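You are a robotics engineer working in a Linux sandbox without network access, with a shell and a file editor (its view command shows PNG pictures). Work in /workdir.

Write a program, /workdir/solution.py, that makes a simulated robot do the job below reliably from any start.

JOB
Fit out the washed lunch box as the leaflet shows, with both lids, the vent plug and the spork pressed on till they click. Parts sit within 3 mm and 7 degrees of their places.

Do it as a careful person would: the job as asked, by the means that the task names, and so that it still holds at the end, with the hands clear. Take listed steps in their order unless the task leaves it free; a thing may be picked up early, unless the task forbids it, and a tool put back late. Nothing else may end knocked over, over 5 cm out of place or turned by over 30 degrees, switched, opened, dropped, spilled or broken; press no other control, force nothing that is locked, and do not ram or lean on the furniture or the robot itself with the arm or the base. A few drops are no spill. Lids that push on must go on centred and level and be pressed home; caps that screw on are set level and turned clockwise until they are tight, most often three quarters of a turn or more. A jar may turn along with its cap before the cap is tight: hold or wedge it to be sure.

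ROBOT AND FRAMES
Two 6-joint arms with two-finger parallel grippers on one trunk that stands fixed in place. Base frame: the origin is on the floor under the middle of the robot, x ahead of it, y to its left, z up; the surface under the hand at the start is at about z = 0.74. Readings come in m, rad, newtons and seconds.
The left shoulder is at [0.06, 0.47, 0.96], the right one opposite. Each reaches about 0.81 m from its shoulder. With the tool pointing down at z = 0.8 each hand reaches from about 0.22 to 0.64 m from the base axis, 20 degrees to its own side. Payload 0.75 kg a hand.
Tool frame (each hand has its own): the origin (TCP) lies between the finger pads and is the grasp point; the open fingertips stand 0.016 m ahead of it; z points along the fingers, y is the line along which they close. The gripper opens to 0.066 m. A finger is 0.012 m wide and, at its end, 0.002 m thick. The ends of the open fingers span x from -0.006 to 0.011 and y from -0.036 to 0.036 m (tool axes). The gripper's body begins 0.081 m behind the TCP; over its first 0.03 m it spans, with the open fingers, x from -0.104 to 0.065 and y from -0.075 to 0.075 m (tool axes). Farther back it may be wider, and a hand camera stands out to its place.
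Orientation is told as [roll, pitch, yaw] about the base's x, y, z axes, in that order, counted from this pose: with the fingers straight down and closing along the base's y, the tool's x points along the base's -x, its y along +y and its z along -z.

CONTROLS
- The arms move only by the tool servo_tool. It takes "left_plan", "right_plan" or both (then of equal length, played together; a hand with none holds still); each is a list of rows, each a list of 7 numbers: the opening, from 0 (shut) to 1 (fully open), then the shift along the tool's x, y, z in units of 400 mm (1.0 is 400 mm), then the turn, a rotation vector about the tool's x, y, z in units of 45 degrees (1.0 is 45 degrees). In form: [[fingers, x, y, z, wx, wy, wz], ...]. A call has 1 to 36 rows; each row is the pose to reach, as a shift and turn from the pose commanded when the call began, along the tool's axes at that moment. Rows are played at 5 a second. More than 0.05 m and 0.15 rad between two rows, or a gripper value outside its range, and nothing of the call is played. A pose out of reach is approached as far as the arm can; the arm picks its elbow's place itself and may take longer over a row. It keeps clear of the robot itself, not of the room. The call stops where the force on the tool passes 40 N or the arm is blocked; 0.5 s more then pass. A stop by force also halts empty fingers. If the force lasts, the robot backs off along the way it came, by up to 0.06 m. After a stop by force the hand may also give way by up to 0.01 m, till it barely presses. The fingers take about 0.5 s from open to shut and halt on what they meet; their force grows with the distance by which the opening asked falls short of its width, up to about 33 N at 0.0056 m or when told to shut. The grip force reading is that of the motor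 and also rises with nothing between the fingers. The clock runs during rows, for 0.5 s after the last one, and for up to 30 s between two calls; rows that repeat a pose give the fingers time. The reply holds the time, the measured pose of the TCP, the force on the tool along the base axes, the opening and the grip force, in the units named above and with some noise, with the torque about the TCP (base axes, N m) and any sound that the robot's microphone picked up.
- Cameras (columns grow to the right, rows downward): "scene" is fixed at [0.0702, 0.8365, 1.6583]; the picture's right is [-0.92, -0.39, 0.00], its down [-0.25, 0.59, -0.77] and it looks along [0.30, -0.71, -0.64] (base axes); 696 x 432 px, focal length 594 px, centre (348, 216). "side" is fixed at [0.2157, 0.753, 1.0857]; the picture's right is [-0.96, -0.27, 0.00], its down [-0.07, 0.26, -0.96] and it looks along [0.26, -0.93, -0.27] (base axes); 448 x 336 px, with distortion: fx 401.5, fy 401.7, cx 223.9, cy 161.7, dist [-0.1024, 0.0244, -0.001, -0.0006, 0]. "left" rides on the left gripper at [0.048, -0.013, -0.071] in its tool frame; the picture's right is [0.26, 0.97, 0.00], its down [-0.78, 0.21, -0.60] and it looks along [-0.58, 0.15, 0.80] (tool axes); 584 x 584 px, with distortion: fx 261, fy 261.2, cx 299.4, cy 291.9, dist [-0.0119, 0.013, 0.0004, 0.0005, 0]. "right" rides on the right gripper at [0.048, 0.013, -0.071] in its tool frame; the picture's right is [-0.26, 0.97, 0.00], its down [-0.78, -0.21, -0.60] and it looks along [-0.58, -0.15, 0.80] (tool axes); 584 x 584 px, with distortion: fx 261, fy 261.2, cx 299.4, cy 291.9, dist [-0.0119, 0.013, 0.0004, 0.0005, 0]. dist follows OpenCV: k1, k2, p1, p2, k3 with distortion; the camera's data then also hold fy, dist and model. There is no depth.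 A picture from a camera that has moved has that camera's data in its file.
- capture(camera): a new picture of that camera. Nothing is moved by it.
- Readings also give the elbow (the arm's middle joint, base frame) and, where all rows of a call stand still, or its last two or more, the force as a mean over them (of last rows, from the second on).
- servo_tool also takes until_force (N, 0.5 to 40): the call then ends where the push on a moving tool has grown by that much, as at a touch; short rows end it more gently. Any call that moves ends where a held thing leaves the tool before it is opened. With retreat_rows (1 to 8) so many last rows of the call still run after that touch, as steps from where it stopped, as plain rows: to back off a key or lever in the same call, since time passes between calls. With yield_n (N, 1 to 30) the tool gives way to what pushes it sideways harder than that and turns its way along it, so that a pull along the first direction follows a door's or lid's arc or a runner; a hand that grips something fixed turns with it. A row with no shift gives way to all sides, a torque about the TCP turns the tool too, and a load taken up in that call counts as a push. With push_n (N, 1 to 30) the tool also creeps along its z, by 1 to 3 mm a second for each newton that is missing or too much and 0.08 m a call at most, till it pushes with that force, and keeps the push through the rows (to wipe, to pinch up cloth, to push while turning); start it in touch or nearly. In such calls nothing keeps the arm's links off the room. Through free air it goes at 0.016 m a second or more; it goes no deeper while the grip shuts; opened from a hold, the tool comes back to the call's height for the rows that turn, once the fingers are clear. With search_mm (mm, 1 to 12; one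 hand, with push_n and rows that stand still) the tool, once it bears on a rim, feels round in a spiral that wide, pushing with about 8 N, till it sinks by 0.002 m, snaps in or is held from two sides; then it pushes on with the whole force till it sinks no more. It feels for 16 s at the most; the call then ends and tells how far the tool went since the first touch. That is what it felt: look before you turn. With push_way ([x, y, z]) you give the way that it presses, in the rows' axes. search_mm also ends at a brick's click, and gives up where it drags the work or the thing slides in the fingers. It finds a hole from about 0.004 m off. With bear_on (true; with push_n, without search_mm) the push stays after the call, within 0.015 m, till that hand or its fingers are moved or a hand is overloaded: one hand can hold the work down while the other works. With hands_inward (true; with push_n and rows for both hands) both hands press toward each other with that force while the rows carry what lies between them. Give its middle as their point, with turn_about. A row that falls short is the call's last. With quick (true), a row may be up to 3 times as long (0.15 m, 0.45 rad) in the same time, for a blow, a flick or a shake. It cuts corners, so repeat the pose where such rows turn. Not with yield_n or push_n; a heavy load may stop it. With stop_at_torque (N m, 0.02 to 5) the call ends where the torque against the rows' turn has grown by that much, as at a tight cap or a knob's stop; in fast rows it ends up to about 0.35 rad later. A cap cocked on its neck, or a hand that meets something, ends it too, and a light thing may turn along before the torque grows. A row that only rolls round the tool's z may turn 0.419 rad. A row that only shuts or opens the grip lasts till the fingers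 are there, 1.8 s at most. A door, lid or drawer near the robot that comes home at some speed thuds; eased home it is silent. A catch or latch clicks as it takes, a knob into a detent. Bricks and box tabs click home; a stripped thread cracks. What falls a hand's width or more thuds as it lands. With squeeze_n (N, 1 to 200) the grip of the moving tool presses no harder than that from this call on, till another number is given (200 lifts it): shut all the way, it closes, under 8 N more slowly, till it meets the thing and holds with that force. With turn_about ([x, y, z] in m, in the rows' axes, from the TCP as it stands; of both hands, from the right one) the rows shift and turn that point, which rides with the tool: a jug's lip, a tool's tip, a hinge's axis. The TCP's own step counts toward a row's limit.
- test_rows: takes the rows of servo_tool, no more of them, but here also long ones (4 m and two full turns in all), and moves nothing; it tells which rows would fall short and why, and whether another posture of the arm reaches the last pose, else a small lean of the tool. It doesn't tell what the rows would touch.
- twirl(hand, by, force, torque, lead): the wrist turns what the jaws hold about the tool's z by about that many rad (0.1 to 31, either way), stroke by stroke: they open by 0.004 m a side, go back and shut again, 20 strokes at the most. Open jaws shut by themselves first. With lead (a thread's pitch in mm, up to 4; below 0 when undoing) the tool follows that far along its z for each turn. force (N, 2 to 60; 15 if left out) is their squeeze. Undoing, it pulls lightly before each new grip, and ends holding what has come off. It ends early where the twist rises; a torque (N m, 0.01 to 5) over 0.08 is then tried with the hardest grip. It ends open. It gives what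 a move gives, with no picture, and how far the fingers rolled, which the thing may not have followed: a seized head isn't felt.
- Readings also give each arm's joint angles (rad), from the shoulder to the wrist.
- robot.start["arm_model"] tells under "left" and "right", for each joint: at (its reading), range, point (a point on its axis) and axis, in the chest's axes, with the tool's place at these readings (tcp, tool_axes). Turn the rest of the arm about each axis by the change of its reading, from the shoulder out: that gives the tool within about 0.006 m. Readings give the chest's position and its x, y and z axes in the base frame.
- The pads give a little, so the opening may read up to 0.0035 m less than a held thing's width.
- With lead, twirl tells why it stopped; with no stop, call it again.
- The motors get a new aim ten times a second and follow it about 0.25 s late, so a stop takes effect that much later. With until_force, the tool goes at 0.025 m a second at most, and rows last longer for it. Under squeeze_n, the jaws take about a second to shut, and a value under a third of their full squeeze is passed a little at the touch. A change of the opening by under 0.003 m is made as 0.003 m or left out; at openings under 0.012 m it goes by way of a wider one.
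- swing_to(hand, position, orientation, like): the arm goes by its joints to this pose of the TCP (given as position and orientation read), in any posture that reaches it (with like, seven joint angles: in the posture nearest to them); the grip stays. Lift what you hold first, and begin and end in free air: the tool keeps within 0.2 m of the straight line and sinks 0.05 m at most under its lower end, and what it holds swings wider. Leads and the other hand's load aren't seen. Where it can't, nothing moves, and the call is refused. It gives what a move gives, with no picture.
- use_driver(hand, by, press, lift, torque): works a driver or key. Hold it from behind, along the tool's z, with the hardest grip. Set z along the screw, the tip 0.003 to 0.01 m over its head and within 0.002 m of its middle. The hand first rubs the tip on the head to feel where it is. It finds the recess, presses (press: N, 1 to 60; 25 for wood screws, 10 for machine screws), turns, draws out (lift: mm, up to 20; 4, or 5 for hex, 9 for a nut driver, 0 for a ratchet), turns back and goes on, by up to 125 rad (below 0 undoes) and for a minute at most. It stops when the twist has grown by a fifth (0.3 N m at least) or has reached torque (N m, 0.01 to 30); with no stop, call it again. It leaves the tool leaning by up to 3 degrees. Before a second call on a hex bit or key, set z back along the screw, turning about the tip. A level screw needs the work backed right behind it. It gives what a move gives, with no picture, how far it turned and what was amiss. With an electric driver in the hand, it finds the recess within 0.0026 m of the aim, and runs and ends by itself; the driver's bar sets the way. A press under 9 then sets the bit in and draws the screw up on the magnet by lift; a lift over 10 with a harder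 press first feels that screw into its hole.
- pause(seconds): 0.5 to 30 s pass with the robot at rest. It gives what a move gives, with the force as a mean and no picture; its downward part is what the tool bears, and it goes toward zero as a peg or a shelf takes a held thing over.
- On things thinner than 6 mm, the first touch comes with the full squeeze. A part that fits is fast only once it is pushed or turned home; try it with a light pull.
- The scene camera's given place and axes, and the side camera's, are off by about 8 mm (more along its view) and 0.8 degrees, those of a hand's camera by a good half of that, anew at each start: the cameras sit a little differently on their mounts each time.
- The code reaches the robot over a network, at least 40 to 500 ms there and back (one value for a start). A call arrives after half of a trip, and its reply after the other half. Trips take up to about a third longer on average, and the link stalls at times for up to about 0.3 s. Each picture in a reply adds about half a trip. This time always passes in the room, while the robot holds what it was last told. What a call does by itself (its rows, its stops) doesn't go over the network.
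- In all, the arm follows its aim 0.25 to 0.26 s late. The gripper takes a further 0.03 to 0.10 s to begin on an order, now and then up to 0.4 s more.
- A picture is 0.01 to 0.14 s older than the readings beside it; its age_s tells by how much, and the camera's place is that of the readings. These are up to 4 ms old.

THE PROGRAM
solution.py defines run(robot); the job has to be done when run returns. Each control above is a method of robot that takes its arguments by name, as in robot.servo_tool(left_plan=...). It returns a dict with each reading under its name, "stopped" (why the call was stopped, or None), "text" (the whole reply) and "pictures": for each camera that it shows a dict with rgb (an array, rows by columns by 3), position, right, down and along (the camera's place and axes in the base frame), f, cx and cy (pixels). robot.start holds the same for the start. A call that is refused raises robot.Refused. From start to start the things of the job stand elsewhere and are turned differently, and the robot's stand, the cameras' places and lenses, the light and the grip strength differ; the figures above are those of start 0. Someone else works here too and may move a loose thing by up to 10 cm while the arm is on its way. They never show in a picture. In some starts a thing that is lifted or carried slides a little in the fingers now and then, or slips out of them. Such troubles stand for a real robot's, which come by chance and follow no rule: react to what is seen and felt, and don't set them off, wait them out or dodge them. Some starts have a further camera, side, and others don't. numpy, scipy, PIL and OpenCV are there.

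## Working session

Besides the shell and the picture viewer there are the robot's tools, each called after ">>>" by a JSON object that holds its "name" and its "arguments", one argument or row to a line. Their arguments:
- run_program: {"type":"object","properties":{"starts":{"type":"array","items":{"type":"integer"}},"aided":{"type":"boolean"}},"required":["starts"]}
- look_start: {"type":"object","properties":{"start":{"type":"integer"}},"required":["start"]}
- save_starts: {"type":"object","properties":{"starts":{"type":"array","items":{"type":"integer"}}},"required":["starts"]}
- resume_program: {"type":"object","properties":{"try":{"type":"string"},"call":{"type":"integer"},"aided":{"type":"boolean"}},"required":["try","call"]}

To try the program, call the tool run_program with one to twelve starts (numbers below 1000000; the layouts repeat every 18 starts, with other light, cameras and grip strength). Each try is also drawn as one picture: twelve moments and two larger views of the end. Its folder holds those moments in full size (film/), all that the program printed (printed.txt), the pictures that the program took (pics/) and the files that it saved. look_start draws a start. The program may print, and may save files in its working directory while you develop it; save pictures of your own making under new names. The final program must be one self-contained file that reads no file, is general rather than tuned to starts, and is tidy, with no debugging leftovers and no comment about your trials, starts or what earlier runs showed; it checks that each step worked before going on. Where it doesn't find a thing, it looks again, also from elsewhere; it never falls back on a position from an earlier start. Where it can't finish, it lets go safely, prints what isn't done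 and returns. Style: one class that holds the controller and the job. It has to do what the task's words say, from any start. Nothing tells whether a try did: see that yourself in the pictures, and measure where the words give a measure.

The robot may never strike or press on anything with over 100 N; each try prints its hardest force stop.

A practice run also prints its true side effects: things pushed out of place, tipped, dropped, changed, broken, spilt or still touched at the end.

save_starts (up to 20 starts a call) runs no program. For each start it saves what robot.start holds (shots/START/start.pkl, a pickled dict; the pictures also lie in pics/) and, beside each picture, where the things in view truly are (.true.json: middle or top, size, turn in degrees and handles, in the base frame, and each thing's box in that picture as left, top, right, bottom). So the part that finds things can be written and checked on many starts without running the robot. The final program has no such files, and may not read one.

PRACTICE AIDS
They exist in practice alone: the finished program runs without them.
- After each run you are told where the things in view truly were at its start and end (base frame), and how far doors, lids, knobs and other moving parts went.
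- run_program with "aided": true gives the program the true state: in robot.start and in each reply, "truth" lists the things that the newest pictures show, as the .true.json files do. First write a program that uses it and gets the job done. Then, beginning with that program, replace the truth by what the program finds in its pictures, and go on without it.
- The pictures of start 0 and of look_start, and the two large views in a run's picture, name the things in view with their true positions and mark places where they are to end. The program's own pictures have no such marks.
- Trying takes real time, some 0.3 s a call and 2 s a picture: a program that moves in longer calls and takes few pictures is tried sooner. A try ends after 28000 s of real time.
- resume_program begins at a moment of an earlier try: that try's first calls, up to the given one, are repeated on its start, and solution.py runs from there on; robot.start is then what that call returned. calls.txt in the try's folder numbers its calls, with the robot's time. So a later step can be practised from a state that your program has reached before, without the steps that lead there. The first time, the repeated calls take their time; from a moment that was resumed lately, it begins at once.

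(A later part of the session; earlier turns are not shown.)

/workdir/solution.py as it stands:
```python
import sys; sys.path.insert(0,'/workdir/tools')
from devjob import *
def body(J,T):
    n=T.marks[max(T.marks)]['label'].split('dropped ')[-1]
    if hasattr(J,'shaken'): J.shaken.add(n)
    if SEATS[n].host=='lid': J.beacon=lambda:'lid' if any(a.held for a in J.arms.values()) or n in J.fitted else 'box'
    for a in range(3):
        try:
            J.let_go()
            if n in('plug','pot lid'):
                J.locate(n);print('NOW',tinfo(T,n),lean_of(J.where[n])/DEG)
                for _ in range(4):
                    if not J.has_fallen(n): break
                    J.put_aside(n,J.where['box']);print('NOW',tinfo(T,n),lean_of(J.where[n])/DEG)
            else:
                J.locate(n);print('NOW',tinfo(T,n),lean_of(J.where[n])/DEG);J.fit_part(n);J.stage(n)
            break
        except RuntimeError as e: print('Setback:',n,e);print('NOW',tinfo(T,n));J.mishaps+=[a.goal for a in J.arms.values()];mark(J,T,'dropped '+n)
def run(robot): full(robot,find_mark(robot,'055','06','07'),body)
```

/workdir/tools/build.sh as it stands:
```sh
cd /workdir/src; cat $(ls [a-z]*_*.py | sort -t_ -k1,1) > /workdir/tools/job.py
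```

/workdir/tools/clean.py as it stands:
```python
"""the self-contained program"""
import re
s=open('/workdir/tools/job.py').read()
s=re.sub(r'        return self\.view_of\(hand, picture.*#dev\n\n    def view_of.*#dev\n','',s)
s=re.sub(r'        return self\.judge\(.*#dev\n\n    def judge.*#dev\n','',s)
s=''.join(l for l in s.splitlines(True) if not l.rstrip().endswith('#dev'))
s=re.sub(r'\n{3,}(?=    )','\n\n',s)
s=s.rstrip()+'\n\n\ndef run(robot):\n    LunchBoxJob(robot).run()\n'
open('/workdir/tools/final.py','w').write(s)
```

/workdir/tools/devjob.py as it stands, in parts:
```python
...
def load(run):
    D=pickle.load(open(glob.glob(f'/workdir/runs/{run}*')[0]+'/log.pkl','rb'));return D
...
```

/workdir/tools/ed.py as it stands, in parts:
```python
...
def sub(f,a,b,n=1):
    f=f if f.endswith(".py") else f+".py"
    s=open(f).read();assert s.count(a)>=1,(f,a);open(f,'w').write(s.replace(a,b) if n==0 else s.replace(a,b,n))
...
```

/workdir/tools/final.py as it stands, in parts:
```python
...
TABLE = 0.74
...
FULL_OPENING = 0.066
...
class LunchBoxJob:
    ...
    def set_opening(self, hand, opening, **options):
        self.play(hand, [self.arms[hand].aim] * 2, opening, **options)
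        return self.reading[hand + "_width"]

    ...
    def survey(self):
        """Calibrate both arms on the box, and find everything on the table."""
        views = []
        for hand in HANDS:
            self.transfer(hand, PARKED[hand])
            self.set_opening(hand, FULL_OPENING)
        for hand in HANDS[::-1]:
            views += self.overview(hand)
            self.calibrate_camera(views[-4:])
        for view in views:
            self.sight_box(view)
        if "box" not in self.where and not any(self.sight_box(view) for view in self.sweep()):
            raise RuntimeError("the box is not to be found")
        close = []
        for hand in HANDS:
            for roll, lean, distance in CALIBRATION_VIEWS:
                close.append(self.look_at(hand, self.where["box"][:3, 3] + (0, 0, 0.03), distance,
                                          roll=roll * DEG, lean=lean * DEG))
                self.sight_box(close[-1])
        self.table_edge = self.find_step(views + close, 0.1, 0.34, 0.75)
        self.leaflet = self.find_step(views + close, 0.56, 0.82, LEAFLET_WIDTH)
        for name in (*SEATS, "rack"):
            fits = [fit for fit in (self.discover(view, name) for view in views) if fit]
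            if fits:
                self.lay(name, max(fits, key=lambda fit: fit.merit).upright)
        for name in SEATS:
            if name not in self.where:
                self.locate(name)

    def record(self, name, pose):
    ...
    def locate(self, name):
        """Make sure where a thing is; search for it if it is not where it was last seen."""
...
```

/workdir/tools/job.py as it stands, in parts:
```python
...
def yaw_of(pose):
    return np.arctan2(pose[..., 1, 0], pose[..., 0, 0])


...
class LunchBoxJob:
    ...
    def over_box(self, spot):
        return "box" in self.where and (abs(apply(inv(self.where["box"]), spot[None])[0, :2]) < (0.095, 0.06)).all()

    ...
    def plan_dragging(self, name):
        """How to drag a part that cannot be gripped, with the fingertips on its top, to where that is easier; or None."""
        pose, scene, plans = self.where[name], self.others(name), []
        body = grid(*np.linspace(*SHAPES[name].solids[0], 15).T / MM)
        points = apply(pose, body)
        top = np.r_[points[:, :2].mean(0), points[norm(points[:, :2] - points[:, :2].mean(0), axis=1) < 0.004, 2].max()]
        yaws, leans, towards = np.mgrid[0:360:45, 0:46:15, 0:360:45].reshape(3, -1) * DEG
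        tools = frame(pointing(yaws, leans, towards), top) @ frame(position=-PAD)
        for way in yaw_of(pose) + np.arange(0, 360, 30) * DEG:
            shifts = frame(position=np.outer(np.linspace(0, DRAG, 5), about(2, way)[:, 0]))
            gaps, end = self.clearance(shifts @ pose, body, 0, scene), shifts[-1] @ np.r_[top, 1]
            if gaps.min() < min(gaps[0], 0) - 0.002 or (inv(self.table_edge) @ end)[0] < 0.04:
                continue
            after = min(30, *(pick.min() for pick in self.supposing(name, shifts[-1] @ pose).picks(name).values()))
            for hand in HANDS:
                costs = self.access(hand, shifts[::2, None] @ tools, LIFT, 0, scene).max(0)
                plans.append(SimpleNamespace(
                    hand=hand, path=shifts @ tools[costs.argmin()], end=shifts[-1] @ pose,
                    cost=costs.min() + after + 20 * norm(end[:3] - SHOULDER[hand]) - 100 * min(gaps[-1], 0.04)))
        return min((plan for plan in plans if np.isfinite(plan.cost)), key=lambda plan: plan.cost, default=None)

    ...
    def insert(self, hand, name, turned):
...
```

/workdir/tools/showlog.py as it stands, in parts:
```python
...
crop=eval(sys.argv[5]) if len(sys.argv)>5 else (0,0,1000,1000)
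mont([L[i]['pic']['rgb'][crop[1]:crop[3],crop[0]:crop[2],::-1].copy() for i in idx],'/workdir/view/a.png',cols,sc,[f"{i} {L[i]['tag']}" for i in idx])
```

```bash
cd /workdir; cat tools/devjob.py; cat tools/ed.py; sed -n 274,280p src/c_core.py; cat tools/lf.sh; cat tools/stub_div.py
```

```text
"""logging wrapper used while developing"""
import sys,pickle,traceback,time
sys.path.insert(0,'/workdir/tools')
from off import *
class Tap:
    def __init__(s,robot): s.r=robot;s.start=robot.start;s.Refused=robot.Refused;s.calls=[];s.truth={t['name']:t for t in robot.start.get('truth',[])};s.job=None;s.marks={}
    def __getattr__(s,n):
        def f(**kw):
            r=getattr(s.r,n)(**kw);rec=dict(r);J=s.job
            for t in r.get('truth') or []: s.truth[t['name']]=t
            if rec.get('pictures'):
                rec['pictures']={k:{**p,'rgb':cv2.imencode('.png',p['rgb'])[1]} for k,p in rec['pictures'].items()}
            st=state(J) if J is not None and n=='capture' else None
            s.calls.append((n,kw,rec,st));return r
        return f
    def true(s,name): return tpose(list(s.truth.values()),name)
def state(J): return pickle.dumps({k:v for k,v in vars(J).items() if k not in('robot','views','mapped','maps') and not callable(v) and not(k=='reading' and v is J.robot.start)})
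def upgrade(J,st):
    vars(J).update(st)
    J.handling={n:(RIGHTING if len(h.grips)!=len(HANDLING[n].grips) else HANDLING)[n] for n,h in J.handling.items()}
    for n,z in st.get('feet',{}).items(): J.lying.setdefault(n,raised(np.eye(4),z))
def mark(J,T,label):
    J.reading=T.pause(seconds=.5);T.calls[-1]=T.calls[-1][:3]+(state(J),);print('MARK',label,len(T.calls))
    T.marks[len(T.calls)]=dict(state=T.calls[-1][3],truth=dict(T.truth),label=label);pickle.dump(dict(start=T.start,marks=T.marks),open('marks.pkl','wb'))
def devrun(robot,body,cls=None,resume=None):
    T=Tap(robot)
    if resume:
        D=pickle.load(open(glob.glob(f'/workdir/runs/{resume[0]}*')[0]+'/marks.pkl','rb'));M=D['marks'][resume[1]]
        J=(cls or LunchBoxJob)(SimpleNamespace(start=D['start']));J.robot=T;upgrade(J,pickle.loads(M['state']));T.start=D['start']
        T.calls=[('old',{},{},None)]*resume[1];T.truth={**M['truth'],**T.truth};T.marks={k:m for k,m in D['marks'].items() if k<=resume[1]}
    else: J=(cls or LunchBoxJob)(T)
    T.job=J
    try: body(J,T)
    except BaseException: traceback.print_exc(file=sys.stdout)
    finally: pickle.dump(dict(start=T.start,calls=T.calls,arms=J.arms,where=J.where),open('log.pkl','wb'))
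def compare(J,T):
    G=J.where['box']@inv(T.true('box'))
    for n in SHAPES:
        t=T.true(n)
        if t is None: continue
        if n not in J.where: print('  MISSING',n);continue
        d=inv(G@t)@J.where[n];s=SHAPES[n].symmetry
        print('  %s %s yaw %.1f'%(n,(d[:3,3]/MM).round(1),((yaw_of(d)/DEG+s/2)%s-s/2) if s else 0),end=';')
    print()
def load(run):
    D=pickle.load(open(glob.glob(f'/workdir/runs/{run}*')[0]+'/log.pkl','rb'));return D
def shots(D): return [i for i,c in enumerate(D['calls']) if c[0]=='capture']
def viewat(D,i,final=False):
    """job state and view at call i"""
    J=LunchBoxJob(SimpleNamespace(start=D['start']));n,kw,rec,st=D['calls'][i];st=pickle.loads(st)
    if isinstance(st,dict): upgrade(J,st)
    else: J.arms,J.where,rd=st;J.reading=rd or J.reading
    if final:
        for h in HANDS: J.arms[h].errors=D['arms'][h].errors
    h=kw['camera'];p=dict(rec['pictures'][h]);p['rgb']=cv2.imdecode(p['rgb'],1)
    return J,J.view_of(h,p,J.reading[h+'_width']),rec.get('truth')
def trace(D):
    """commanded and measured joints after every motion call"""
    J=LunchBoxJob(SimpleNamespace(start=D['start']));aim={h:J.read_pose(h) for h in HANDS};out=[]
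    for i,(n,kw,rec,st) in enumerate(D['calls']):
        if n=='capture':continue
        J.reading=rec
        if n=='servo_tool':
            h=[k for k in kw if k.endswith('_plan')][0][:-5];aim[h]=aim[h]@nudge(np.array(kw[h+'_plan'][-1][1:])*ROW_UNITS)
            if rec['stopped']:aim[h]=J.read_pose(h)
            out.append(SimpleNamespace(i=i,h=h,cmd=joints_of(h,aim[h]),q=J.joints(h),aim=aim[h],pose=J.read_pose(h),rec=rec,rows=len(kw[h+'_plan'])))
    return out
np.set_printoptions(precision=1,suppress=True,linewidth=200)
def rel(T,name,host='box'):
    t=next(t for t in T.truth.values() if t['name']==TN.get(name,name));d=inv(T.true(host))@T.true(name);print('TRUE',name,d[:3,3]/MM,round(yaw_of(d)/DEG),'tilt',t['tilt'],t['foot_top_z'])
class DevJob(LunchBoxJob):
    def stage(s,label):
        T=s.robot
        if T.truth:
            if label=='survey': compare(s,T)
            elif label in SEATS:
                try: rel(T,label,'lid' if SEATS[label].host=='lid' else 'box')
                except Exception as e: print('no truth',e)
        mark(s,T,label)
def find_mark(robot,*runs):
    for f in sorted(f for r in runs for f in glob.glob(f'/workdir/runs/{r}*/marks.pkl')):
        for k,m in pickle.load(open(f,'rb'))['marks'].items():
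            r=pickle.loads(m['state']).get('reading')
            if r and np.allclose(r['left_position']+r['right_position'],list(robot.start['left_position'])+list(robot.start['right_position']),atol=1e-3): return f.split('/')[-2],k
    raise SystemExit('no mark')
def full(robot,resume=None,body=None):
    import contextlib
    def rest(J,T):
        if not resume: return J.run()
        J.survey=lambda:None
        if resume[2:]!=('arrange',): J.arrange0=J.arrange
        first=J.persist
        def persist(step,*a):
            if step.__name__=='arrange' and resume[2:]!=('arrange',): return
            if a and a[0] in J.fitted and (not SEATS[a[0]].clicks or a[0] in J.clicked): return
            return first(step,*a)
        J.persist=persist;J.run()
    with open('full.txt','w',buffering=1) as f, contextlib.redirect_stdout(f): devrun(robot,body or rest,DevJob,resume and resume[:2])
    print(''.join(l for l in open('full.txt') if l.startswith(('Setback','Given','The lunch','Trace')))[-400:])
def drop_in_carry(J,hand,target,row):
    """practice: let go in mid carry"""
    arm=J.arms[hand];name=arm.held;play=J.play
    def cut(h,path,opening=None,**o):
        if h!=hand or len(path)<4: return play(h,path,opening,**o)
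        k=min(row if row>=1 else int(row*len(path)),len(path)-1);batch=np.array(path[:k+2]);w=J.reading[h+'_width']
        rows=[[0 if i<k-1 else min((w+.012)/FULL_OPENING,1),*(step_of(s)/ROW_UNITS).tolist()] for i,s in enumerate(inv(tool_pose(h,arm.aim))@tool_pose(h,batch))]
        J.reading=J.robot.servo_tool(**{h+'_plan':rows+rows[-1:]*2});arm.aim=batch[-1];arm.goal=J.tool(h);J.play=play
        J.set_opening(h,0);print('DROPPED',name,'row',k,'of',len(path));raise RuntimeError('dropped on purpose')
    J.play=cut
    try: LunchBoxJob.carry(J,hand,target)
    finally: del J.play
def tinfo(T,name):
    t=next(t for t in T.truth.values() if t['name']==TN.get(name,name));return {k:v for k,v in t.items() if k not in('name','box','size')}
import re,os
os.chdir('/workdir/src')
def sub(f,a,b,n=1):
    f=f if f.endswith(".py") else f+".py"
    s=open(f).read();assert s.count(a)>=1,(f,a);open(f,'w').write(s.replace(a,b) if n==0 else s.replace(a,b,n))
def fn(f,name,new):
    f=f if f.endswith(".py") else f+".py"
    s=open(f).read();m=re.search(r'(    @staticmethod\n)?    def %s\(.*?(?=\n    (?:@staticmethod\n    )?def |\n    # ----|\Z)'%name,s,re.S);assert m,name
    open(f,'w').write(s[:m.start()]+new.strip('\n')+'\n'+s[m.end():] if new else s[:m.start()]+s[m.end()+1:])
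    def sample(image, pixels):
        pixels = pixels.astype(np.float32).reshape(len(pixels), -1, 2)
        return cv2.remap(image, pixels, None, cv2.INTER_LINEAR, borderMode=cv2.BORDER_REPLICATE)

    def colour_map(self, view, colour, lenient=False):
        """How well each pixel has this colour, from 0 to 1; lenient takes in shaded and blurred pixels."""
        if view is not self.mapped:
for r in "$@"; do echo "#### $r"; grep -E "MARK|measure|Setback|SLID|BLOCKED|TRUE|=====|sunk|closed|STOPPED|heard|tow |Given|Trace|Error" /workdir/runs/$r/full.txt | cut -c1-${W:-150}; done
import sys; sys.path.insert(0,'/workdir/tools')
from devjob import *
def body(J,T):
    for n in DIVIDERS:
        if n not in J.handled: continue
        for a in range(3):
            try:
                J.let_go();J.fit_part(n);J.stage(n);break
            except RuntimeError as e: print('Setback:',n,e);print('NOW',tinfo(T,n));mark(J,T,'setback')
def run(robot): full(robot,find_mark(robot,'039','036'),body)
```

```bash
cd /workdir; grep -l "===== drag" runs/*/full.txt; grep -h -A12 "===== drag" runs/0[345]*/full.txt | grep -E "drag|on top|study" | cut -c1-170 | head -30; for r in runs/055_*; do echo $r; grep -E "FELL" $r/full.txt | cut -c1-190 | grep -vE "'tilt': (0|1)[,}]|'tilt': 0\.[0-9]" ; done
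```

```text
runs/042_start4/full.txt
runs/052_start6/full.txt
[151] ===== drag long divider left 43.11 [539.2 151.2 783.6] [522.   93.7 783.6] 165.0
[159]   on top [ -2.4   2.1 -13.3   0.4   0.7   0.2] [-1.0, 0.4, 9.9]
[160]   dragged [ 1.2  1.2  0.2 -0.1  0.1  0.1] [-4.5, 2.9, 1.0]
[161]   dragged [ 1.1  0.7 -0.  -0.2  0.1  0.1] [-3.6, 3.1, 1.1]
[162]   dragged [ 1.   1.  -0.2 -0.1 -0.   0.1] [-4.4, 3.6, 0.1]
[163]   dragged [ 1.7  0.9  0.2 -0.2 -0.1  0.2] [-3.9, 3.5, 0.5]
[174] ===== drag long divider left 43.42 [543.5 145.5 783.1] [527.   87.8 783.1] 165.0
[182]   on top [-0.6  2.2 -9.8  0.2  0.5  0.3] [-3.1, 2.2, 7.1]
[183]   dragged [-0.7 -0.9 -0.5 -0.2  0.2  0.1] [-4.1, 3.6, 2.1]
[184]   dragged [ 0.7  2.2  0.2 -0.1 -0.   0.2] [-4.7, 2.3, -0.2]
[185]   dragged [ 0.7  1.9 -0.5 -0.2 -0.   0.2] [-4.0, 3.7, 1.6]
[186]   dragged [ 1.1  1.7  0.  -0.3  0.1  0.3] [-4.1, 3.7, -0.4]
[197] ===== drag long divider left 42.03 [549.2 117.1 784.6] [491.  131.8 784.6] 165.0
[205]   on top [ -1.1   1.  -13.1   0.6   0.4  -0.1] [-3.8, 2.4, 8.8]
[206]   dragged [-0.4  1.2 -1.6  0.   0.3 -0.1] [5.1, -3.9, -1.1]
[207]   dragged [ 0.8  0.9 -1.3 -0.   0.2  0.3] [4.9, -3.0, -1.9]
[208]   dragged [ 1.9  1.7 -0.5  0.1  0.2 -0. ] [4.5, -3.7, -1.3]
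[209]   dragged [ 0.7  1.1 -1.5 -0.   0.3 -0.1] [3.5, -2.4, -1.8]
[232] ===== drag long divider left 42.05 [548.  116.9 784.3] [490.1 132.4 784.3] 165.0
[239]   on top [ -1.2   1.4 -12.6   0.4   0.5   0.1] [-6.0, 4.4, 7.3]
[240]   dragged [-1.  -0.6 -0.7  0.  -0.1 -0.1] [4.9, -4.1, -2.5]
[241]   dragged [-0.3  0.5 -0.9 -0.1 -0.1 -0. ] [3.4, -2.6, -1.7]
[242]   dragged [ 0.4  0.5 -0.6 -0.1  0.  -0.1] [3.7, -3.9, -2.3]
[243]   dragged [-1.5  1.6 -1.   0.   0.1 -0. ] [4.2, -2.8, -1.6]
[254] study long divider [540.  106.1 762. ] [(368, 51, 51, 6, [0.92, 0.9, 0.75]), (368, 51, 51, 6, [0.91, 0.89, 0.75]), (367, 51, 51, 6, [0.92, 0.89, 0.74]), (346, 51, 5
[254] ===== drag long divider left 42.19 [549.1 113.9 784. ] [491.3 130.1 784. ] 165.0
[263]   on top [ -2.1   0.4 -13.8   0.4   0.5  -0. ] [-1.9, 1.6, 9.3]
[264]   dragged [ 0.4  0.8 -1.1  0.1  0.2 -0.1] [5.4, -3.8, -2.0]
[265]   dragged [-0.   1.9 -1.3  0.1  0.3 -0. ] [5.5, -3.5, -1.2]
[266]   dragged [-0.   0.2 -1.4  0.1  0.3 -0.1] [3.9, -2.7, -1.2]
runs/055_start0
FELL pot {'centre': [0.456, 0.127, 0.759], 'yaw': 57.0, 'tilt': 90, 'foot_top_z': [0.736, 0.782]} [ 105. -127.]
FELL pot lid {'centre': [0.335, 0.319, 0.746], 'yaw': 128.0, 'tilt': 180, 'foot_top_z': [0.74, 0.752]} [297.  -6.]
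FELL spork {'centre': [0.278, -0.185, 0.75], 'yaw': -100.0, 'tilt': 24, 'foot_top_z': [0.736, 0.763]} [-207.   51.]
FELL plug {'centre': [0.463, -0.141, 0.75], 'yaw': 59.0, 'tilt': 180, 'foot_top_z': [0.74, 0.76]} [-163. -134.]
runs/055_start12
FELL pot {'centre': [0.576, 0.002, 0.759], 'yaw': 82.0, 'tilt': 90, 'foot_top_z': [0.735, 0.784]} [ 29.5 258.6]
FELL spork {'centre': [0.387, -0.273, 0.754], 'yaw': -43.0, 'tilt': 7, 'foot_top_z': [0.739, 0.768]} [307.7  74.4]
FELL spork {'centre': [0.354, -0.328, 0.745], 'yaw': -38.0, 'tilt': 180, 'foot_top_z': [0.74, 0.751]} [363.3  42.3]
FELL plug {'centre': [0.325, -0.264, 0.749], 'yaw': 140.0, 'tilt': 57, 'foot_top_z': [0.735, 0.763]} [299.8  12.2]
runs/055_start14
FELL spork {'centre': [0.362, -0.306, 0.756], 'yaw': -85.0, 'tilt': 9, 'foot_top_z': [0.739, 0.773]} [-337.6  -30.1]
FELL spork {'centre': [0.362, -0.306, 0.756], 'yaw': -85.0, 'tilt': 9, 'foot_top_z': [0.739, 0.773]} [-337.6  -30.1]
FELL spork {'centre': [0.419, -0.302, 0.745], 'yaw': -96.0, 'tilt': 180, 'foot_top_z': [0.74, 0.751]} [-334.6  -87.2]
FELL plug {'centre': [0.397, -0.373, 0.75], 'yaw': -76.0, 'tilt': 90, 'foot_top_z': [0.74, 0.76]} [-405.2  -63.9]
runs/055_start2
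FELL pot {'centre': [0.439, 0.085, 0.759], 'yaw': -169.0, 'tilt': 90, 'foot_top_z': [0.734, 0.784]} [ -23. -121.]
FELL plug {'centre': [0.423, 0.06, 0.75], 'yaw': -135.0, 'tilt': 90, 'foot_top_z': [0.74, 0.76]} [ -7. -96.]
runs/055_start4
FELL spork {'centre': [0.467, -0.252, 0.745], 'yaw': -80.0, 'tilt': 180, 'foot_top_z': [0.74, 0.751]} [ 111. -293.]
FELL plug {'centre': [0.346, -0.051, 0.75], 'yaw': -98.0, 'tilt': 180, 'foot_top_z': [0.74, 0.76]} [-10. -92.]
runs/055_start6
FELL pot {'centre': [0.358, -0.25, 0.759], 'yaw': -17.0, 'tilt': 90, 'foot_top_z': [0.734, 0.785]} [-233.  -28.]
FELL pot lid {'centre': [0.372, 0.103, 0.746], 'yaw': 6.0, 'tilt': 180, 'foot_top_z': [0.74, 0.752]} [121. -42.]
FELL spork {'centre': [0.347, -0.383, 0.754], 'yaw': -73.0, 'tilt': 7, 'foot_top_z': [0.739, 0.769]} [-365.  -17.]
FELL spork {'centre': [0.367, -0.388, 0.754], 'yaw': -54.0, 'tilt': 9, 'foot_top_z': [0.739, 0.769]} [-370.  -37.]
FELL spork {'centre': [0.383, -0.395, 0.753], 'yaw': -41.0, 'tilt': 88, 'foot_top_z': [0.734, 0.773]} [-377.  -53.]
```

```bash
cd /workdir; cp -r src src_ctx12; cat > tools/e121.py <<'E'
from ed import *
sub('e_plan','''        """How to drag a part that cannot be gripped, with the fingertips on its top, to where that is easier; or None."""''',
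'''        """How to drag a part over the bare table, with the fingertips on its top, to where it is easier to grip; or None."""''')
sub('e_plan','''        yaws, leans, towards = np.mgrid[0:360:45''','''        if self.over_box(top) or top[2] > TABLE + 0.0125:
            return None
        yaws, leans, towards = np.mgrid[0:360:45''')
sub('f_hand','''        self.set_opening(hand, FULL_OPENING)
        self.locate(name)
''','''        self.locate(name)
''')
E
cd tools; python e121.py; sh build.sh; python clean.py; cp final.py ../solution.py; cp final.py final_058.py; python -c "
import ast;ast.parse(open('/workdir/solution.py').read())"; wc -l ../solution.py; grep -n "#dev\|note(" ../solution.py; python -m pyflakes ../solution.py 2>&1 | head
```

```text
2045 ../solution.py
python3.13: No module named pyflakes
```

>>> {"name": "run_program", "arguments": {
  "starts": [51,52,53,54,55,56,57,58,59,60]
}}

```text
start 51: the program ran to its end; ended at 770 s after 589 calls; force stops 0; side effects: none; picture: runs/058_start51/film.png
truly, at the start (base frame, m): lunch box middle [0.409, -0.071, 0.77], turned 153.0 degrees; dressing pot middle [0.335, 0.323, 0.76], turned 24.0 degrees; long divider middle [0.545, 0.168, 0.774], turned -65.0 degrees; short divider middle [0.507, 0.151, 0.774], turned -65.0 degrees; ice pack middle [0.297, 0.123, 0.751], turned 9.0 degrees; dressing pot lid middle [0.391, 0.14, 0.746], turned -150.0 degrees; lunch box lid middle [0.475, -0.352, 0.757], turned 96.0 degrees; vent plug middle [0.611, -0.098, 0.75], turned -93.0 degrees; spork middle [0.299, -0.267, 0.757], turned -92.0 degrees; spork rest middle [0.299, -0.262, 0.746], turned -92.0 degrees; peg rack middle [0.527, 0.16, 0.755], turned -65.0 degrees
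truly, at the end (base frame, m): lunch box middle [0.367, 0.003, 0.77], turned -165.0 degrees; dressing pot middle [0.312, 0.019, 0.764], turned -18.0 degrees; long divider middle [0.357, 0.0, 0.768], turned -75.0 degrees; short divider middle [0.319, -0.01, 0.768], turned 14.0 degrees; ice pack middle [0.408, 0.013, 0.755], turned -165.0 degrees; dressing pot lid middle [0.312, 0.019, 0.782], turned -174.0 degrees; lunch box lid middle [0.367, 0.003, 0.811], turned -165.0 degrees; vent plug middle [0.376, -0.032, 0.815], turned -97.0 degrees; spork middle [0.358, 0.038, 0.81], turned -165.0 degrees; juice jug middle [0.37, 0.556, 0.774], turned -90.0 degrees; dust cover middle [0.545, 0.575, 0.778], turned -90.0 degrees; spork rest middle [0.299, -0.262, 0.746], turned -92.0 degrees; peg rack middle [0.527, 0.16, 0.755], turned -65.0 degrees
Setback: the ice pack slipped out of the fingers
Setback: the lid slipped out of the fingers
The lunch box is fitted out.

start 52: the program ran to its end; ended at 774 s after 575 calls; force stops 0; side effects: none; picture: runs/058_start52/film.png
truly, at the start (base frame, m): lunch box middle [0.534, -0.067, 0.77], turned 154.0 degrees; dressing pot middle [0.407, 0.131, 0.76], turned 169.0 degrees; long divider middle [0.576, 0.122, 0.774], turned -92.0 degrees; short divider middle [0.535, 0.124, 0.774], turned -92.0 degrees; ice pack middle [0.497, 0.307, 0.751], turned 86.0 degrees; dressing pot lid middle [0.365, 0.016, 0.746], turned -19.0 degrees; lunch box lid middle [0.628, -0.362, 0.757], turned -172.0 degrees; vent plug middle [0.561, -0.209, 0.75], turned -180.0 degrees; spork middle [0.337, -0.176, 0.757], turned -104.0 degrees; spork rest middle [0.338, -0.171, 0.746], turned -104.0 degrees; peg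 rack middle [0.557, 0.123, 0.755], turned -92.0 degrees
truly, at the end (base frame, m): lunch box middle [0.4, -0.021, 0.77], turned -165.0 degrees; dressing pot middle [0.344, -0.006, 0.764], turned 141.0 degrees; long divider middle [0.389, -0.023, 0.768], turned -75.0 degrees; short divider middle [0.352, -0.034, 0.768], turned 16.0 degrees; ice pack middle [0.44, -0.01, 0.755], turned 16.0 degrees; dressing pot lid middle [0.344, -0.006, 0.782], turned -33.0 degrees; lunch box lid middle [0.4, -0.021, 0.811], turned -165.0 degrees; vent plug middle [0.409, -0.056, 0.814], turned 161.0 degrees; spork middle [0.39, 0.014, 0.81], turned -164.0 degrees; juice jug middle [0.37, 0.556, 0.774], turned -90.0 degrees; dust cover middle [0.545, 0.575, 0.778], turned -90.0 degrees; spork rest middle [0.339, -0.171, 0.746], turned -104.0 degrees; juicer motor base middle [0.48, 0.775, 0.779], turned -90.0 degrees
The lunch box is fitted out.

start 53: the program ran to its end; ended at 898 s after 592 calls; force stops 0; side effects: none; picture: runs/058_start53/film.png
truly, at the start (base frame, m): lunch box middle [0.55, -0.173, 0.77], turned 3.0 degrees; dressing pot middle [0.554, 0.025, 0.76], turned -167.0 degrees; long divider middle [0.558, 0.138, 0.774], turned -104.0 degrees; short divider middle [0.518, 0.148, 0.774], turned -104.0 degrees; ice pack middle [0.418, 0.218, 0.751], turned 13.0 degrees; dressing pot lid middle [0.397, 0.025, 0.746], turned 94.0 degrees; lunch box lid middle [0.636, -0.424, 0.757], turned 27.0 degrees; vent plug middle [0.432, -0.037, 0.75], turned -34.0 degrees; spork middle [0.356, -0.246, 0.757], turned -83.0 degrees; spork rest middle [0.356, -0.242, 0.746], turned -83.0 degrees; peg rack middle [0.539, 0.143, 0.755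], turned -104.0 degrees; leaflet middle [0.821, -0.083, 0.873], turned -98.0 degrees
truly, at the end (base frame, m): lunch box middle [0.372, 0.018, 0.77], turned 90.0 degrees; dressing pot middle [0.401, 0.067, 0.764], turned 167.0 degrees; long divider middle [0.372, 0.028, 0.768], turned -180.0 degrees; short divider middle [0.372, 0.067, 0.768], turned -90.0 degrees; ice pack middle [0.373, -0.024, 0.755], turned -90.0 degrees; dressing pot lid middle [0.401, 0.067, 0.782], turned 154.0 degrees; lunch box lid middle [0.372, 0.018, 0.811], turned 90.0 degrees; vent plug middle [0.336, 0.018, 0.814], turned 9.0 degrees; spork middle [0.408, 0.018, 0.81], turned 90.0 degrees; juice jug middle [0.42, 0.506, 0.774], turned -90.0 degrees; dust cover middle [0.595, 0.525, 0.778], turned -90.0 degrees; spork rest middle [0.356, -0.242, 0.746], turned -83.0 degrees; juicer motor base middle [0.53, 0.725, 0.779], turned -90.0 degrees
The lunch box is fitted out.

start 54: the program ran to its end; ended at 1162 s after 902 calls; force stops 0; side effects: none; picture: runs/058_start54/film.png
truly, at the start (base frame, m): lunch box middle [0.516, -0.016, 0.77], turned 173.0 degrees; dressing pot middle [0.368, 0.209, 0.76], turned 2.0 degrees; long divider middle [0.586, 0.151, 0.774], turned -70.0 degrees; short divider middle [0.547, 0.137, 0.774], turned -70.0 degrees; ice pack middle [0.449, 0.242, 0.751], turned -24.0 degrees; dressing pot lid middle [0.331, 0.022, 0.746], turned 104.0 degrees; lunch box lid middle [0.523, -0.385, 0.757], turned 26.0 degrees; vent plug middle [0.507, -0.121, 0.75], turned -131.0 degrees; spork middle [0.313, -0.211, 0.757], turned -102.0 degrees; spork rest middle [0.314, -0.207, 0.746], turned -102.0 degrees; peg rack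 middle [0.568, 0.145, 0.755], turned -70.0 degrees
truly, at the end (base frame, m): lunch box middle [0.336, 0.017, 0.77], turned 88.0 degrees; dressing pot middle [0.367, 0.065, 0.764], turned 31.0 degrees; long divider middle [0.336, 0.028, 0.768], turned 178.0 degrees; short divider middle [0.337, 0.066, 0.768], turned -92.0 degrees; ice pack middle [0.335, -0.025, 0.755], turned 88.0 degrees; dressing pot lid middle [0.367, 0.065, 0.782], turned 154.0 degrees; lunch box lid middle [0.336, 0.017, 0.811], turned 88.0 degrees; vent plug middle [0.3, 0.018, 0.814], turned -86.0 degrees; spork middle [0.372, 0.016, 0.81], turned 88.0 degrees; spork rest middle [0.314, -0.207, 0.746], turned -102.0 degrees
Setback: the box slipped out of the fingers
Setback: the pot lid does not go into its place
Setback: the lid slipped out of the fingers
The lunch box is fitted out.

start 55: the program ran to its end; ended at 897 s after 647 calls; force stops 0; side effects: none; picture: runs/058_start55/film.png
truly, at the start (base frame, m): lunch box middle [0.531, -0.097, 0.77], turned -76.0 degrees; dressing pot middle [0.363, -0.132, 0.76], turned -135.0 degrees; long divider middle [0.57, 0.095, 0.774], turned -105.0 degrees; short divider middle [0.53, 0.105, 0.774], turned -105.0 degrees; ice pack middle [0.355, -0.043, 0.751], turned 121.0 degrees; dressing pot lid middle [0.527, 0.257, 0.746], turned 102.0 degrees; lunch box lid middle [0.518, -0.295, 0.757], turned -6.0 degrees; vent plug middle [0.454, 0.041, 0.75], turned -40.0 degrees; spork middle [0.344, -0.299, 0.757], turned -59.0 degrees; spork rest middle [0.341, -0.295, 0.746], turned -59.0 degrees; peg rack middle [0.551, 0.1, 0.755], turned -105.0 degrees; leaflet middle [0.764, -0.143, 0.873], turned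 -88.0 degrees
truly, at the end (base frame, m): lunch box middle [0.323, 0.009, 0.77], turned 89.0 degrees; dressing pot middle [0.353, 0.057, 0.764], turned 1.0 degrees; long divider middle [0.323, 0.02, 0.768], turned 179.0 degrees; short divider middle [0.324, 0.059, 0.768], turned -91.0 degrees; ice pack middle [0.322, -0.034, 0.755], turned -91.0 degrees; dressing pot lid middle [0.353, 0.057, 0.782], turned 116.0 degrees; lunch box lid middle [0.323, 0.009, 0.811], turned 89.0 degrees; vent plug middle [0.287, 0.01, 0.814], turned -89.0 degrees; spork middle [0.359, 0.008, 0.81], turned 89.0 degrees; juice jug middle [0.37, 0.506, 0.774], turned -90.0 degrees; dust cover middle [0.545, 0.525, 0.778], turned -90.0 degrees; spork rest middle [0.341, -0.295, 0.746], turned -59.0 degrees
Setback: the ice pack does not lie as expected
Setback: the box is not where it was
Setback: the box is not where it was
Setback: the box is not where it was
The lunch box is fitted out.

start 56: the program ran to its end; ended at 1253 s after 841 calls; force stops 0; side effects: none; picture: runs/058_start56/film.png
truly, at the start (base frame, m): lunch box middle [0.607, -0.107, 0.77], turned -121.0 degrees; dressing pot middle [0.376, -0.021, 0.76], turned -137.0 degrees; long divider middle [0.631, 0.086, 0.774], turned -87.0 degrees; short divider middle [0.59, 0.083, 0.774], turned -87.0 degrees; ice pack middle [0.574, 0.249, 0.751], turned -72.0 degrees; dressing pot lid middle [0.398, -0.105, 0.746], turned -46.0 degrees; lunch box lid middle [0.582, -0.369, 0.757], turned -178.0 degrees; vent plug middle [0.406, 0.086, 0.75], turned 156.0 degrees; spork middle [0.427, -0.27, 0.757], turned -71.0 degrees; spork rest middle [0.425, -0.266, 0.746], turned -71.0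 degrees; juice jug middle [0.42, 0.556, 0.774], turned -90.0 degrees; juicer motor base middle [0.53, 0.775, 0.779], turned -90.0 degrees; dust cover middle [0.595, 0.575, 0.778], turned -90.0 degrees; drive spindle middle [0.415, 0.93, 0.788], turned -90.0 degrees; spindle holder middle [0.415, 0.93, 0.75], turned -90.0 degrees
truly, at the end (base frame, m): lunch box middle [0.429, -0.081, 0.03], turned 165.0 degrees; dressing pot middle [0.448, -0.086, 0.025], turned -51.0 degrees; long divider middle [0.418, -0.078, 0.028], turned -105.0 degrees; short divider middle [0.38, -0.068, 0.028], turned -15.0 degrees; ice pack middle [0.571, 0.254, 0.751], turned -60.0 degrees; dressing pot lid middle [0.462, -0.075, 0.027], turned 127.0 degrees; lunch box lid middle [0.582, -0.369, 0.757], turned -178.0 degrees; vent plug middle [0.406, 0.086, 0.75], turned 156.0 degrees; spork middle [0.427, -0.27, 0.757], turned -71.0 degrees; juice jug middle [0.42, 0.556, 0.774], turned -90.0 degrees; dust cover middle [0.595, 0.575, 0.778], turned -90.0 degrees; spork rest middle [0.425, -0.266, 0.746], turned -71.0 degrees; juicer motor base middle [0.53, 0.775, 0.779], turned -90.0 degrees
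Setback: the left arm was held up on its way
Setback: the left arm was held up on its way
Setback: the box is not where it was
Setback: the box is not to be found
Setback: the box is not to be found
Setback: the box is not to be found
Setback: the box is not to be found
Given up, too many setbacks. Not done: ice pack, lid, plug, spork

start 57: the program ran to its end; ended at 857 s after 586 calls; force stops 0; side effects: none; picture: runs/058_start57/film.png
truly, at the start (base frame, m): lunch box middle [0.454, -0.036, 0.77], turned -107.0 degrees; dressing pot middle [0.373, 0.369, 0.76], turned -39.0 degrees; long divider middle [0.552, 0.197, 0.774], turned -103.0 degrees; short divider middle [0.512, 0.207, 0.774], turned -103.0 degrees; ice pack middle [0.33, 0.14, 0.751], turned 114.0 degrees; dressing pot lid middle [0.605, 0.077, 0.746], turned -67.0 degrees; lunch box lid middle [0.557, -0.306, 0.757], turned -60.0 degrees; vent plug middle [0.621, -0.025, 0.75], turned 4.0 degrees; spork middle [0.319, -0.212, 0.757], turned -106.0 degrees; spork rest middle [0.32, -0.207, 0.746], turned -106.0 degrees; peg rack middle [0.533, 0.201, 0.755], turned -103.0 degrees
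truly, at the end (base frame, m): lunch box middle [0.376, 0.027, 0.77], turned 15.0 degrees; dressing pot middle [0.431, 0.011, 0.764], turned -92.0 degrees; long divider middle [0.387, 0.03, 0.768], turned 105.0 degrees; short divider middle [0.424, 0.04, 0.768], turned 15.0 degrees; ice pack middle [0.336, 0.016, 0.755], turned 15.0 degrees; dressing pot lid middle [0.431, 0.011, 0.782], turned -53.0 degrees; lunch box lid middle [0.376, 0.027, 0.811], turned 15.0 degrees; vent plug middle [0.367, 0.062, 0.814], turned 79.0 degrees; spork middle [0.386, -0.008, 0.81], turned 15.0 degrees; juice jug middle [0.37, 0.557, 0.774], turned -90.0 degrees; dust cover middle [0.545, 0.575, 0.778], turned -90.0 degrees; spork rest middle [0.32, -0.207, 0.746], turned -106.0 degrees; juicer motor base middle [0.48, 0.775, 0.779], turned -90.0 degrees; peg rack middle [0.534, 0.201, 0.755], turned -103.0 degrees
The lunch box is fitted out.

start 58: the program ran to its end; ended at 640 s after 465 calls; force stops 0; side effects: none; picture: runs/058_start58/film.png
truly, at the start (base frame, m): lunch box middle [0.463, -0.058, 0.77], turned -36.0 degrees; dressing pot middle [0.452, 0.288, 0.76], turned -3.0 degrees; long divider middle [0.556, 0.185, 0.774], turned -83.0 degrees; short divider middle [0.516, 0.18, 0.774], turned -83.0 degrees; ice pack middle [0.316, 0.262, 0.751], turned 156.0 degrees; dressing pot lid middle [0.359, 0.153, 0.746], turned 75.0 degrees; lunch box lid middle [0.644, -0.345, 0.757], turned 79.0 degrees; vent plug middle [0.293, -0.068, 0.75], turned -57.0 degrees; spork middle [0.43, -0.305, 0.757], turned -65.0 degrees; spork rest middle [0.428, -0.3, 0.746], turned -65.0 degrees; peg rack middle [0.537, 0.183, 0.755], turned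 -83.0 degrees
truly, at the end (base frame, m): lunch box middle [0.391, 0.027, 0.77], turned 46.0 degrees; dressing pot middle [0.447, 0.042, 0.764], turned -17.0 degrees; long divider middle [0.399, 0.035, 0.768], turned 136.0 degrees; short divider middle [0.426, 0.063, 0.768], turned -134.0 degrees; ice pack middle [0.362, -0.004, 0.755], turned 46.0 degrees; dressing pot lid middle [0.447, 0.042, 0.782], turned 75.0 degrees; lunch box lid middle [0.391, 0.027, 0.811], turned 46.0 degrees; vent plug middle [0.365, 0.052, 0.814], turned -93.0 degrees; spork middle [0.417, 0.002, 0.81], turned 46.0 degrees; juice jug middle [0.37, 0.556, 0.774], turned -90.0 degrees; dust cover middle [0.545, 0.575, 0.778], turned -90.0 degrees; spork rest middle [0.428, -0.3, 0.746], turned -65.0 degrees; peg rack middle [0.536, 0.183, 0.755], turned -83.0 degrees
The lunch box is fitted out.

start 59: the program ran to its end; ended at 821 s after 613 calls; force stops 0; side effects: none; picture: runs/058_start59/film.png
truly, at the start (base frame, m): lunch box middle [0.506, -0.043, 0.77], turned -94.0 degrees; dressing pot middle [0.424, 0.132, 0.76], turned 146.0 degrees; long divider middle [0.531, 0.154, 0.774], turned -89.0 degrees; short divider middle [0.49, 0.154, 0.774], turned -89.0 degrees; ice pack middle [0.521, 0.329, 0.751], turned -55.0 degrees; dressing pot lid middle [0.355, -0.103, 0.746], turned 53.0 degrees; lunch box lid middle [0.503, -0.267, 0.757], turned -102.0 degrees; vent plug middle [0.406, 0.023, 0.75], turned -69.0 degrees; spork middle [0.363, -0.227, 0.757], turned -72.0 degrees; spork rest middle [0.361, -0.222, 0.746], turned -72.0 degrees; peg rack middle [0.512, 0.154, 0.755], turned -89.0 degrees; leaflet middle [0.728, -0.001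, 0.873], turned -96.0 degrees
truly, at the end (base frame, m): lunch box middle [0.36, 0.015, 0.77], turned 0.0 degrees; dressing pot middle [0.41, -0.014, 0.764], turned 121.0 degrees; long divider middle [0.371, 0.015, 0.768], turned 90.0 degrees; short divider middle [0.41, 0.015, 0.768], turned -179.0 degrees; ice pack middle [0.318, 0.014, 0.755], turned -180.0 degrees; dressing pot lid middle [0.41, -0.014, 0.782], turned 78.0 degrees; lunch box lid middle [0.36, 0.015, 0.811], turned 0.0 degrees; vent plug middle [0.36, 0.051, 0.814], turned -102.0 degrees; spork middle [0.36, -0.021, 0.81], turned 0.0 degrees; juice jug middle [0.37, 0.556, 0.774], turned -90.0 degrees; dust cover middle [0.545, 0.575, 0.778], turned -90.0 degrees; spork rest middle [0.361, -0.223, 0.746], turned -72.0 degrees; juicer motor base middle [0.48, 0.775, 0.779], turned -90.0 degrees; peg rack middle [0.513, 0.154, 0.755], turned -89.0 degrees
Setback: the box slipped out of the fingers
The lunch box is fitted out.

start 60: the program ran to its end; ended at 676 s after 501 calls; force stops 0; side effects: none; picture: runs/058_start60/film.png
truly, at the start (base frame, m): lunch box middle [0.543, -0.138, 0.77], turned -93.0 degrees; dressing pot middle [0.378, -0.136, 0.76], turned -16.0 degrees; long divider middle [0.471, 0.063, 0.774], turned -77.0 degrees; short divider middle [0.431, 0.054, 0.774], turned -77.0 degrees; ice pack middle [0.499, 0.191, 0.751], turned -76.0 degrees; dressing pot lid middle [0.34, 0.125, 0.746], turned 79.0 degrees; lunch box lid middle [0.503, -0.37, 0.757], turned -64.0 degrees; vent plug middle [0.278, -0.292, 0.75], turned -103.0 degrees; spork middle [0.364, -0.382, 0.757], turned -94.0 degrees; peg rack middle [0.452, 0.058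, 0.755], turned -77.0 degrees; spork rest middle [0.364, -0.377, 0.746], turned -94.0 degrees
truly, at the end (base frame, m): lunch box middle [0.341, 0.018, 0.77], turned -74.0 degrees; dressing pot middle [0.326, -0.037, 0.764], turned -47.0 degrees; long divider middle [0.343, 0.008, 0.768], turned 16.0 degrees; short divider middle [0.354, -0.029, 0.768], turned -74.0 degrees; ice pack middle [0.329, 0.058, 0.755], turned -74.0 degrees; dressing pot lid middle [0.326, -0.037, 0.782], turned 133.0 degrees; lunch box lid middle [0.341, 0.018, 0.811], turned -74.0 degrees; vent plug middle [0.375, 0.028, 0.814], turned -55.0 degrees; spork middle [0.306, 0.008, 0.81], turned -74.0 degrees; juice jug middle [0.37, 0.456, 0.774], turned -90.0 degrees; spork rest middle [0.364, -0.377, 0.746], turned -94.0 degrees; dust cover middle [0.545, 0.475, 0.778], turned -90.0 degrees
The lunch box is fitted out.
```

```bash
cd /workdir; ls runs/058_start56 runs/058_start56/film; ls runs/058_start56/pics | wc -l; cat runs/058_start56/printed.txt; head -3 runs/058_start56/calls.txt | cut -c1-300; grep -n -i "stop\|thud\|block" runs/058_start56/calls.txt | cut -c1-250 | head -20
```

```text
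runs/058_start56:
calls.txt
film
film.png
pics
printed.txt
solution.py

runs/058_start56/film:
00_0s.png
01_40s.png
02_85s.png
03_134s.png
04_216s.png
05_297s.png
06_410s.png
07_569s.png
08_792s.png
09_933s.png
10_1091s.png
11_1253s.png
436
Setback: the left arm was held up on its way
Setback: the left arm was held up on its way
Setback: the box is not where it was
Setback: the box is not to be found
Setback: the box is not to be found
Setback: the box is not to be found
Setback: the box is not to be found
Given up, too many setbacks. Not done: ice pack, lid, plug, spork
1 2.0 s servo_tool
2 2.8 s swing_to
3 3.8 s servo_tool
```

View /workdir/runs/058_start56/film.png

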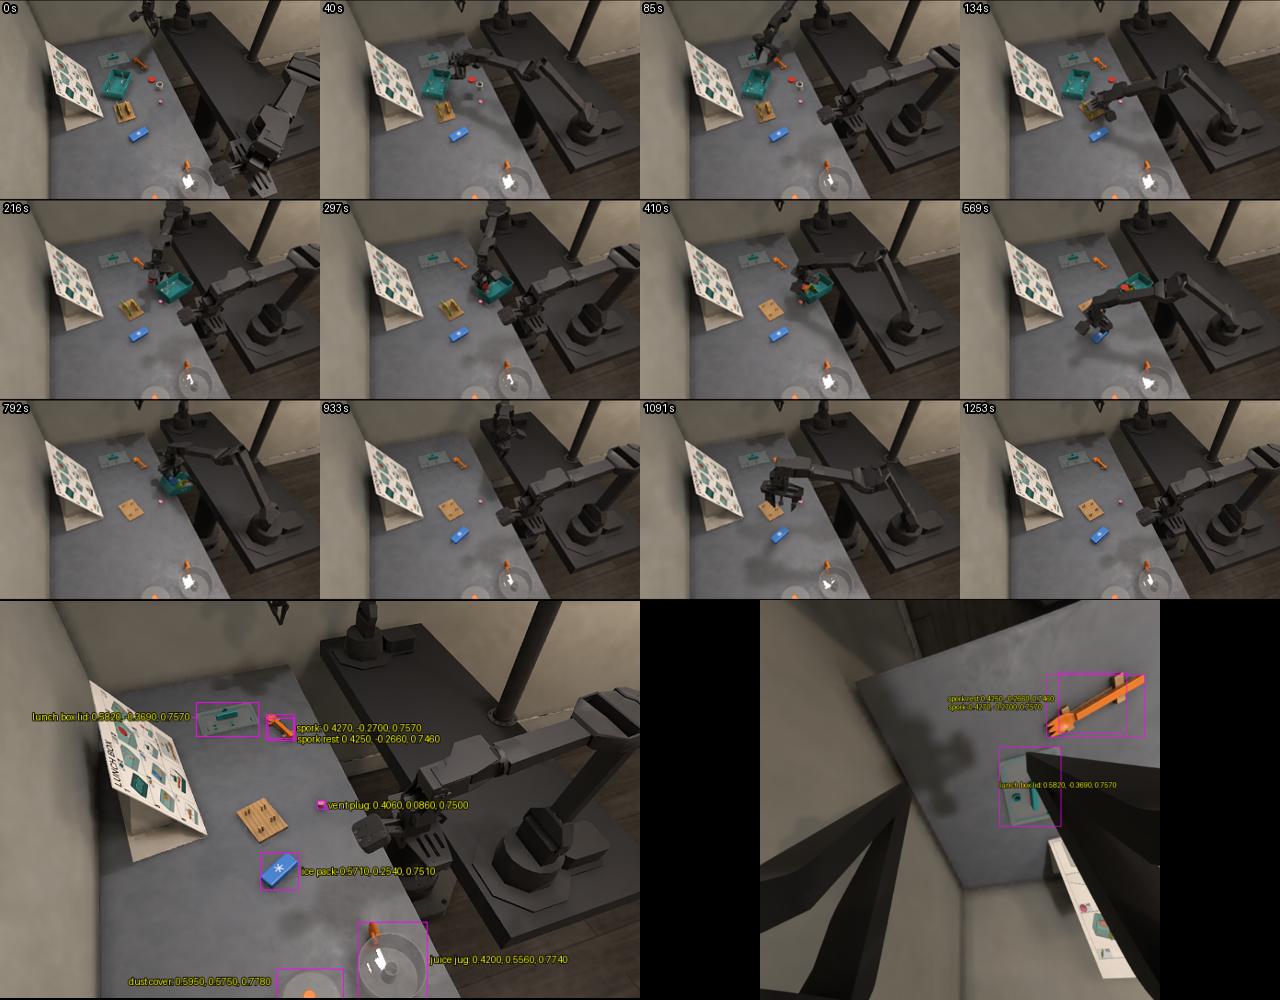

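```bash
cd /workdir; ls runs/058_start56/pics | head -12 | tr '\n' ' '; cat runs/058_start56/pics/000_scene.json | head -c 600; echo; cat > tools/te1.py <<'E'
import sys,glob,pickle;sys.path.insert(0,'/workdir/tools')
from devjob import *
rows={}
for f in sorted(glob.glob('/workdir/runs/0[34]*/marks.pkl')):
    s=int(f.split('start')[1].split('/')[0]);M=pickle.load(open(f,'rb'))['marks'];st=pickle.loads(M[min(M)]['state'])
    if st.get('table_edge') is None: continue
    e,l=st['table_edge'],st['leaflet'];x0=e[0,3]+np.tan(yaw_of(e))*e[1,3]
    rows.setdefault(s%18,{})[s]=f"{s}: {x0*1000:.0f} {yaw_of(e)/DEG:.1f} (leaf {l[0,3]*1000:.0f})"
for k in sorted(rows): print(k,' | '.join(rows[k].values()))
E
python tools/te1.py
```

```text
000_left.json 000_left.png 000_right.json 000_right.png 000_scene.json 000_scene.png 000_side.json 000_side.png 009_right.json 009_right.png 012_right.json 012_right.png {"position": [0.6586, 0.8226, 1.6819], "right": [-0.9453, 0.3263, 0.0], "down": [0.2439, 0.7063, -0.6646], "along": [-0.2169, -0.6282, -0.7472], "f": 469.6, "cx": 348.0, "cy": 216.0, "age_s": 0.072}
0 36: 246 0.0 (leaf 700)
1 37: 252 0.5 (leaf 679)
2 38: 290 0.0 (leaf 746)
3 21: 250 -0.5 (leaf 705) | 39: 250 0.0 (leaf 704)
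4 4: 240 0.0 (leaf 686) | 22: 240 0.0 (leaf 686) | 40: 240 0.0 (leaf 685)
5 23: 248 0.0 (leaf 638) | 41: 250 0.0 (leaf 640)
6 6: 256 0.0 (leaf 701) | 24: 254 0.0 (leaf 701) | 42: 256 0.0 (leaf 701)
7 25: 240 0.0 (leaf 689) | 43: 242 0.0 (leaf 691)
8 26: 250 0.0 (leaf 710) | 44: 250 0.0 (leaf 710)
9 9: 242 -0.5 (leaf 704) | 27: 242 -0.5 (leaf 704) | 45: 242 -0.5 (leaf 704)
10 28: 248 0.5 (leaf 706) | 46: 248 0.5 (leaf 704)
11 11: 248 -0.5 (leaf 694) | 29: 248 -0.5 (leaf 692) | 47: 246 -0.5 (leaf 690)
12 30: 240 1.0 (leaf 689) | 48: 240 1.0 (leaf 689)
13 13: 246 0.0 (leaf 715) | 31: 248 0.0 (leaf 715) | 49: 244 0.0 (leaf 714)
14 32: 246 -0.5 (leaf 703) | 50: 244 -1.0 (leaf 701)
15 15: 254 0.0 (leaf 706) | 33: 254 0.0 (leaf 706)
16 34: 240 0.0 (leaf 679)
17 35: 300 -0.5 (leaf 736)
```

```bash
cd /workdir; cat > tools/te2.py <<'E'
import sys,glob,json;sys.path.insert(0,'/workdir/tools')
from devjob import *
ims=[]
for f in sys.argv[1:]:
    p=json.load(open(f'/workdir/{f}.json'));im=cv2.imread(f'/workdir/{f}.png')
    R=np.array([p['right'],p['down'],p['along']]);x,y=np.meshgrid(np.arange(.1,.5,.002),np.arange(.5,-.6,-.002),indexing='ij')
    P=(np.stack([x,y,0*x+.74],-1)-p['position'])@R.T;u=(P[...,0]/P[...,2]*p['f']+p['cx']).astype('f4');v=(P[...,1]/P[...,2]*p['f']+p['cy']).astype('f4')
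    w=np.ascontiguousarray(cv2.remap(im,u,v,1)[::-1])
    for xx in(.2,.25,.3,.35,.4):
        r=int((.5-xx)/.002);cv2.line(w,(0,r),(20,r),(0,255,255));cv2.line(w,(260,r),(280,r),(0,255,255));cv2.putText(w,str(xx),(22,r+4),0,.4,(0,255,255))
    cv2.putText(w,f,(200,12),0,.4,(0,255,255));ims.append(w)
while len(ims)%2: ims.append(0*ims[0])
cv2.imwrite('/workdir/view/a.png',np.vstack([np.hstack(ims[i:i+2]) for i in range(0,len(ims),2)]))
E
python tools/te2.py runs/058_start56/pics/000_scene runs/045_start38/pics/000_scene runs/058_start53/pics/000_scene runs/058_start55/pics/000_scene
```

```text
(no output)
```

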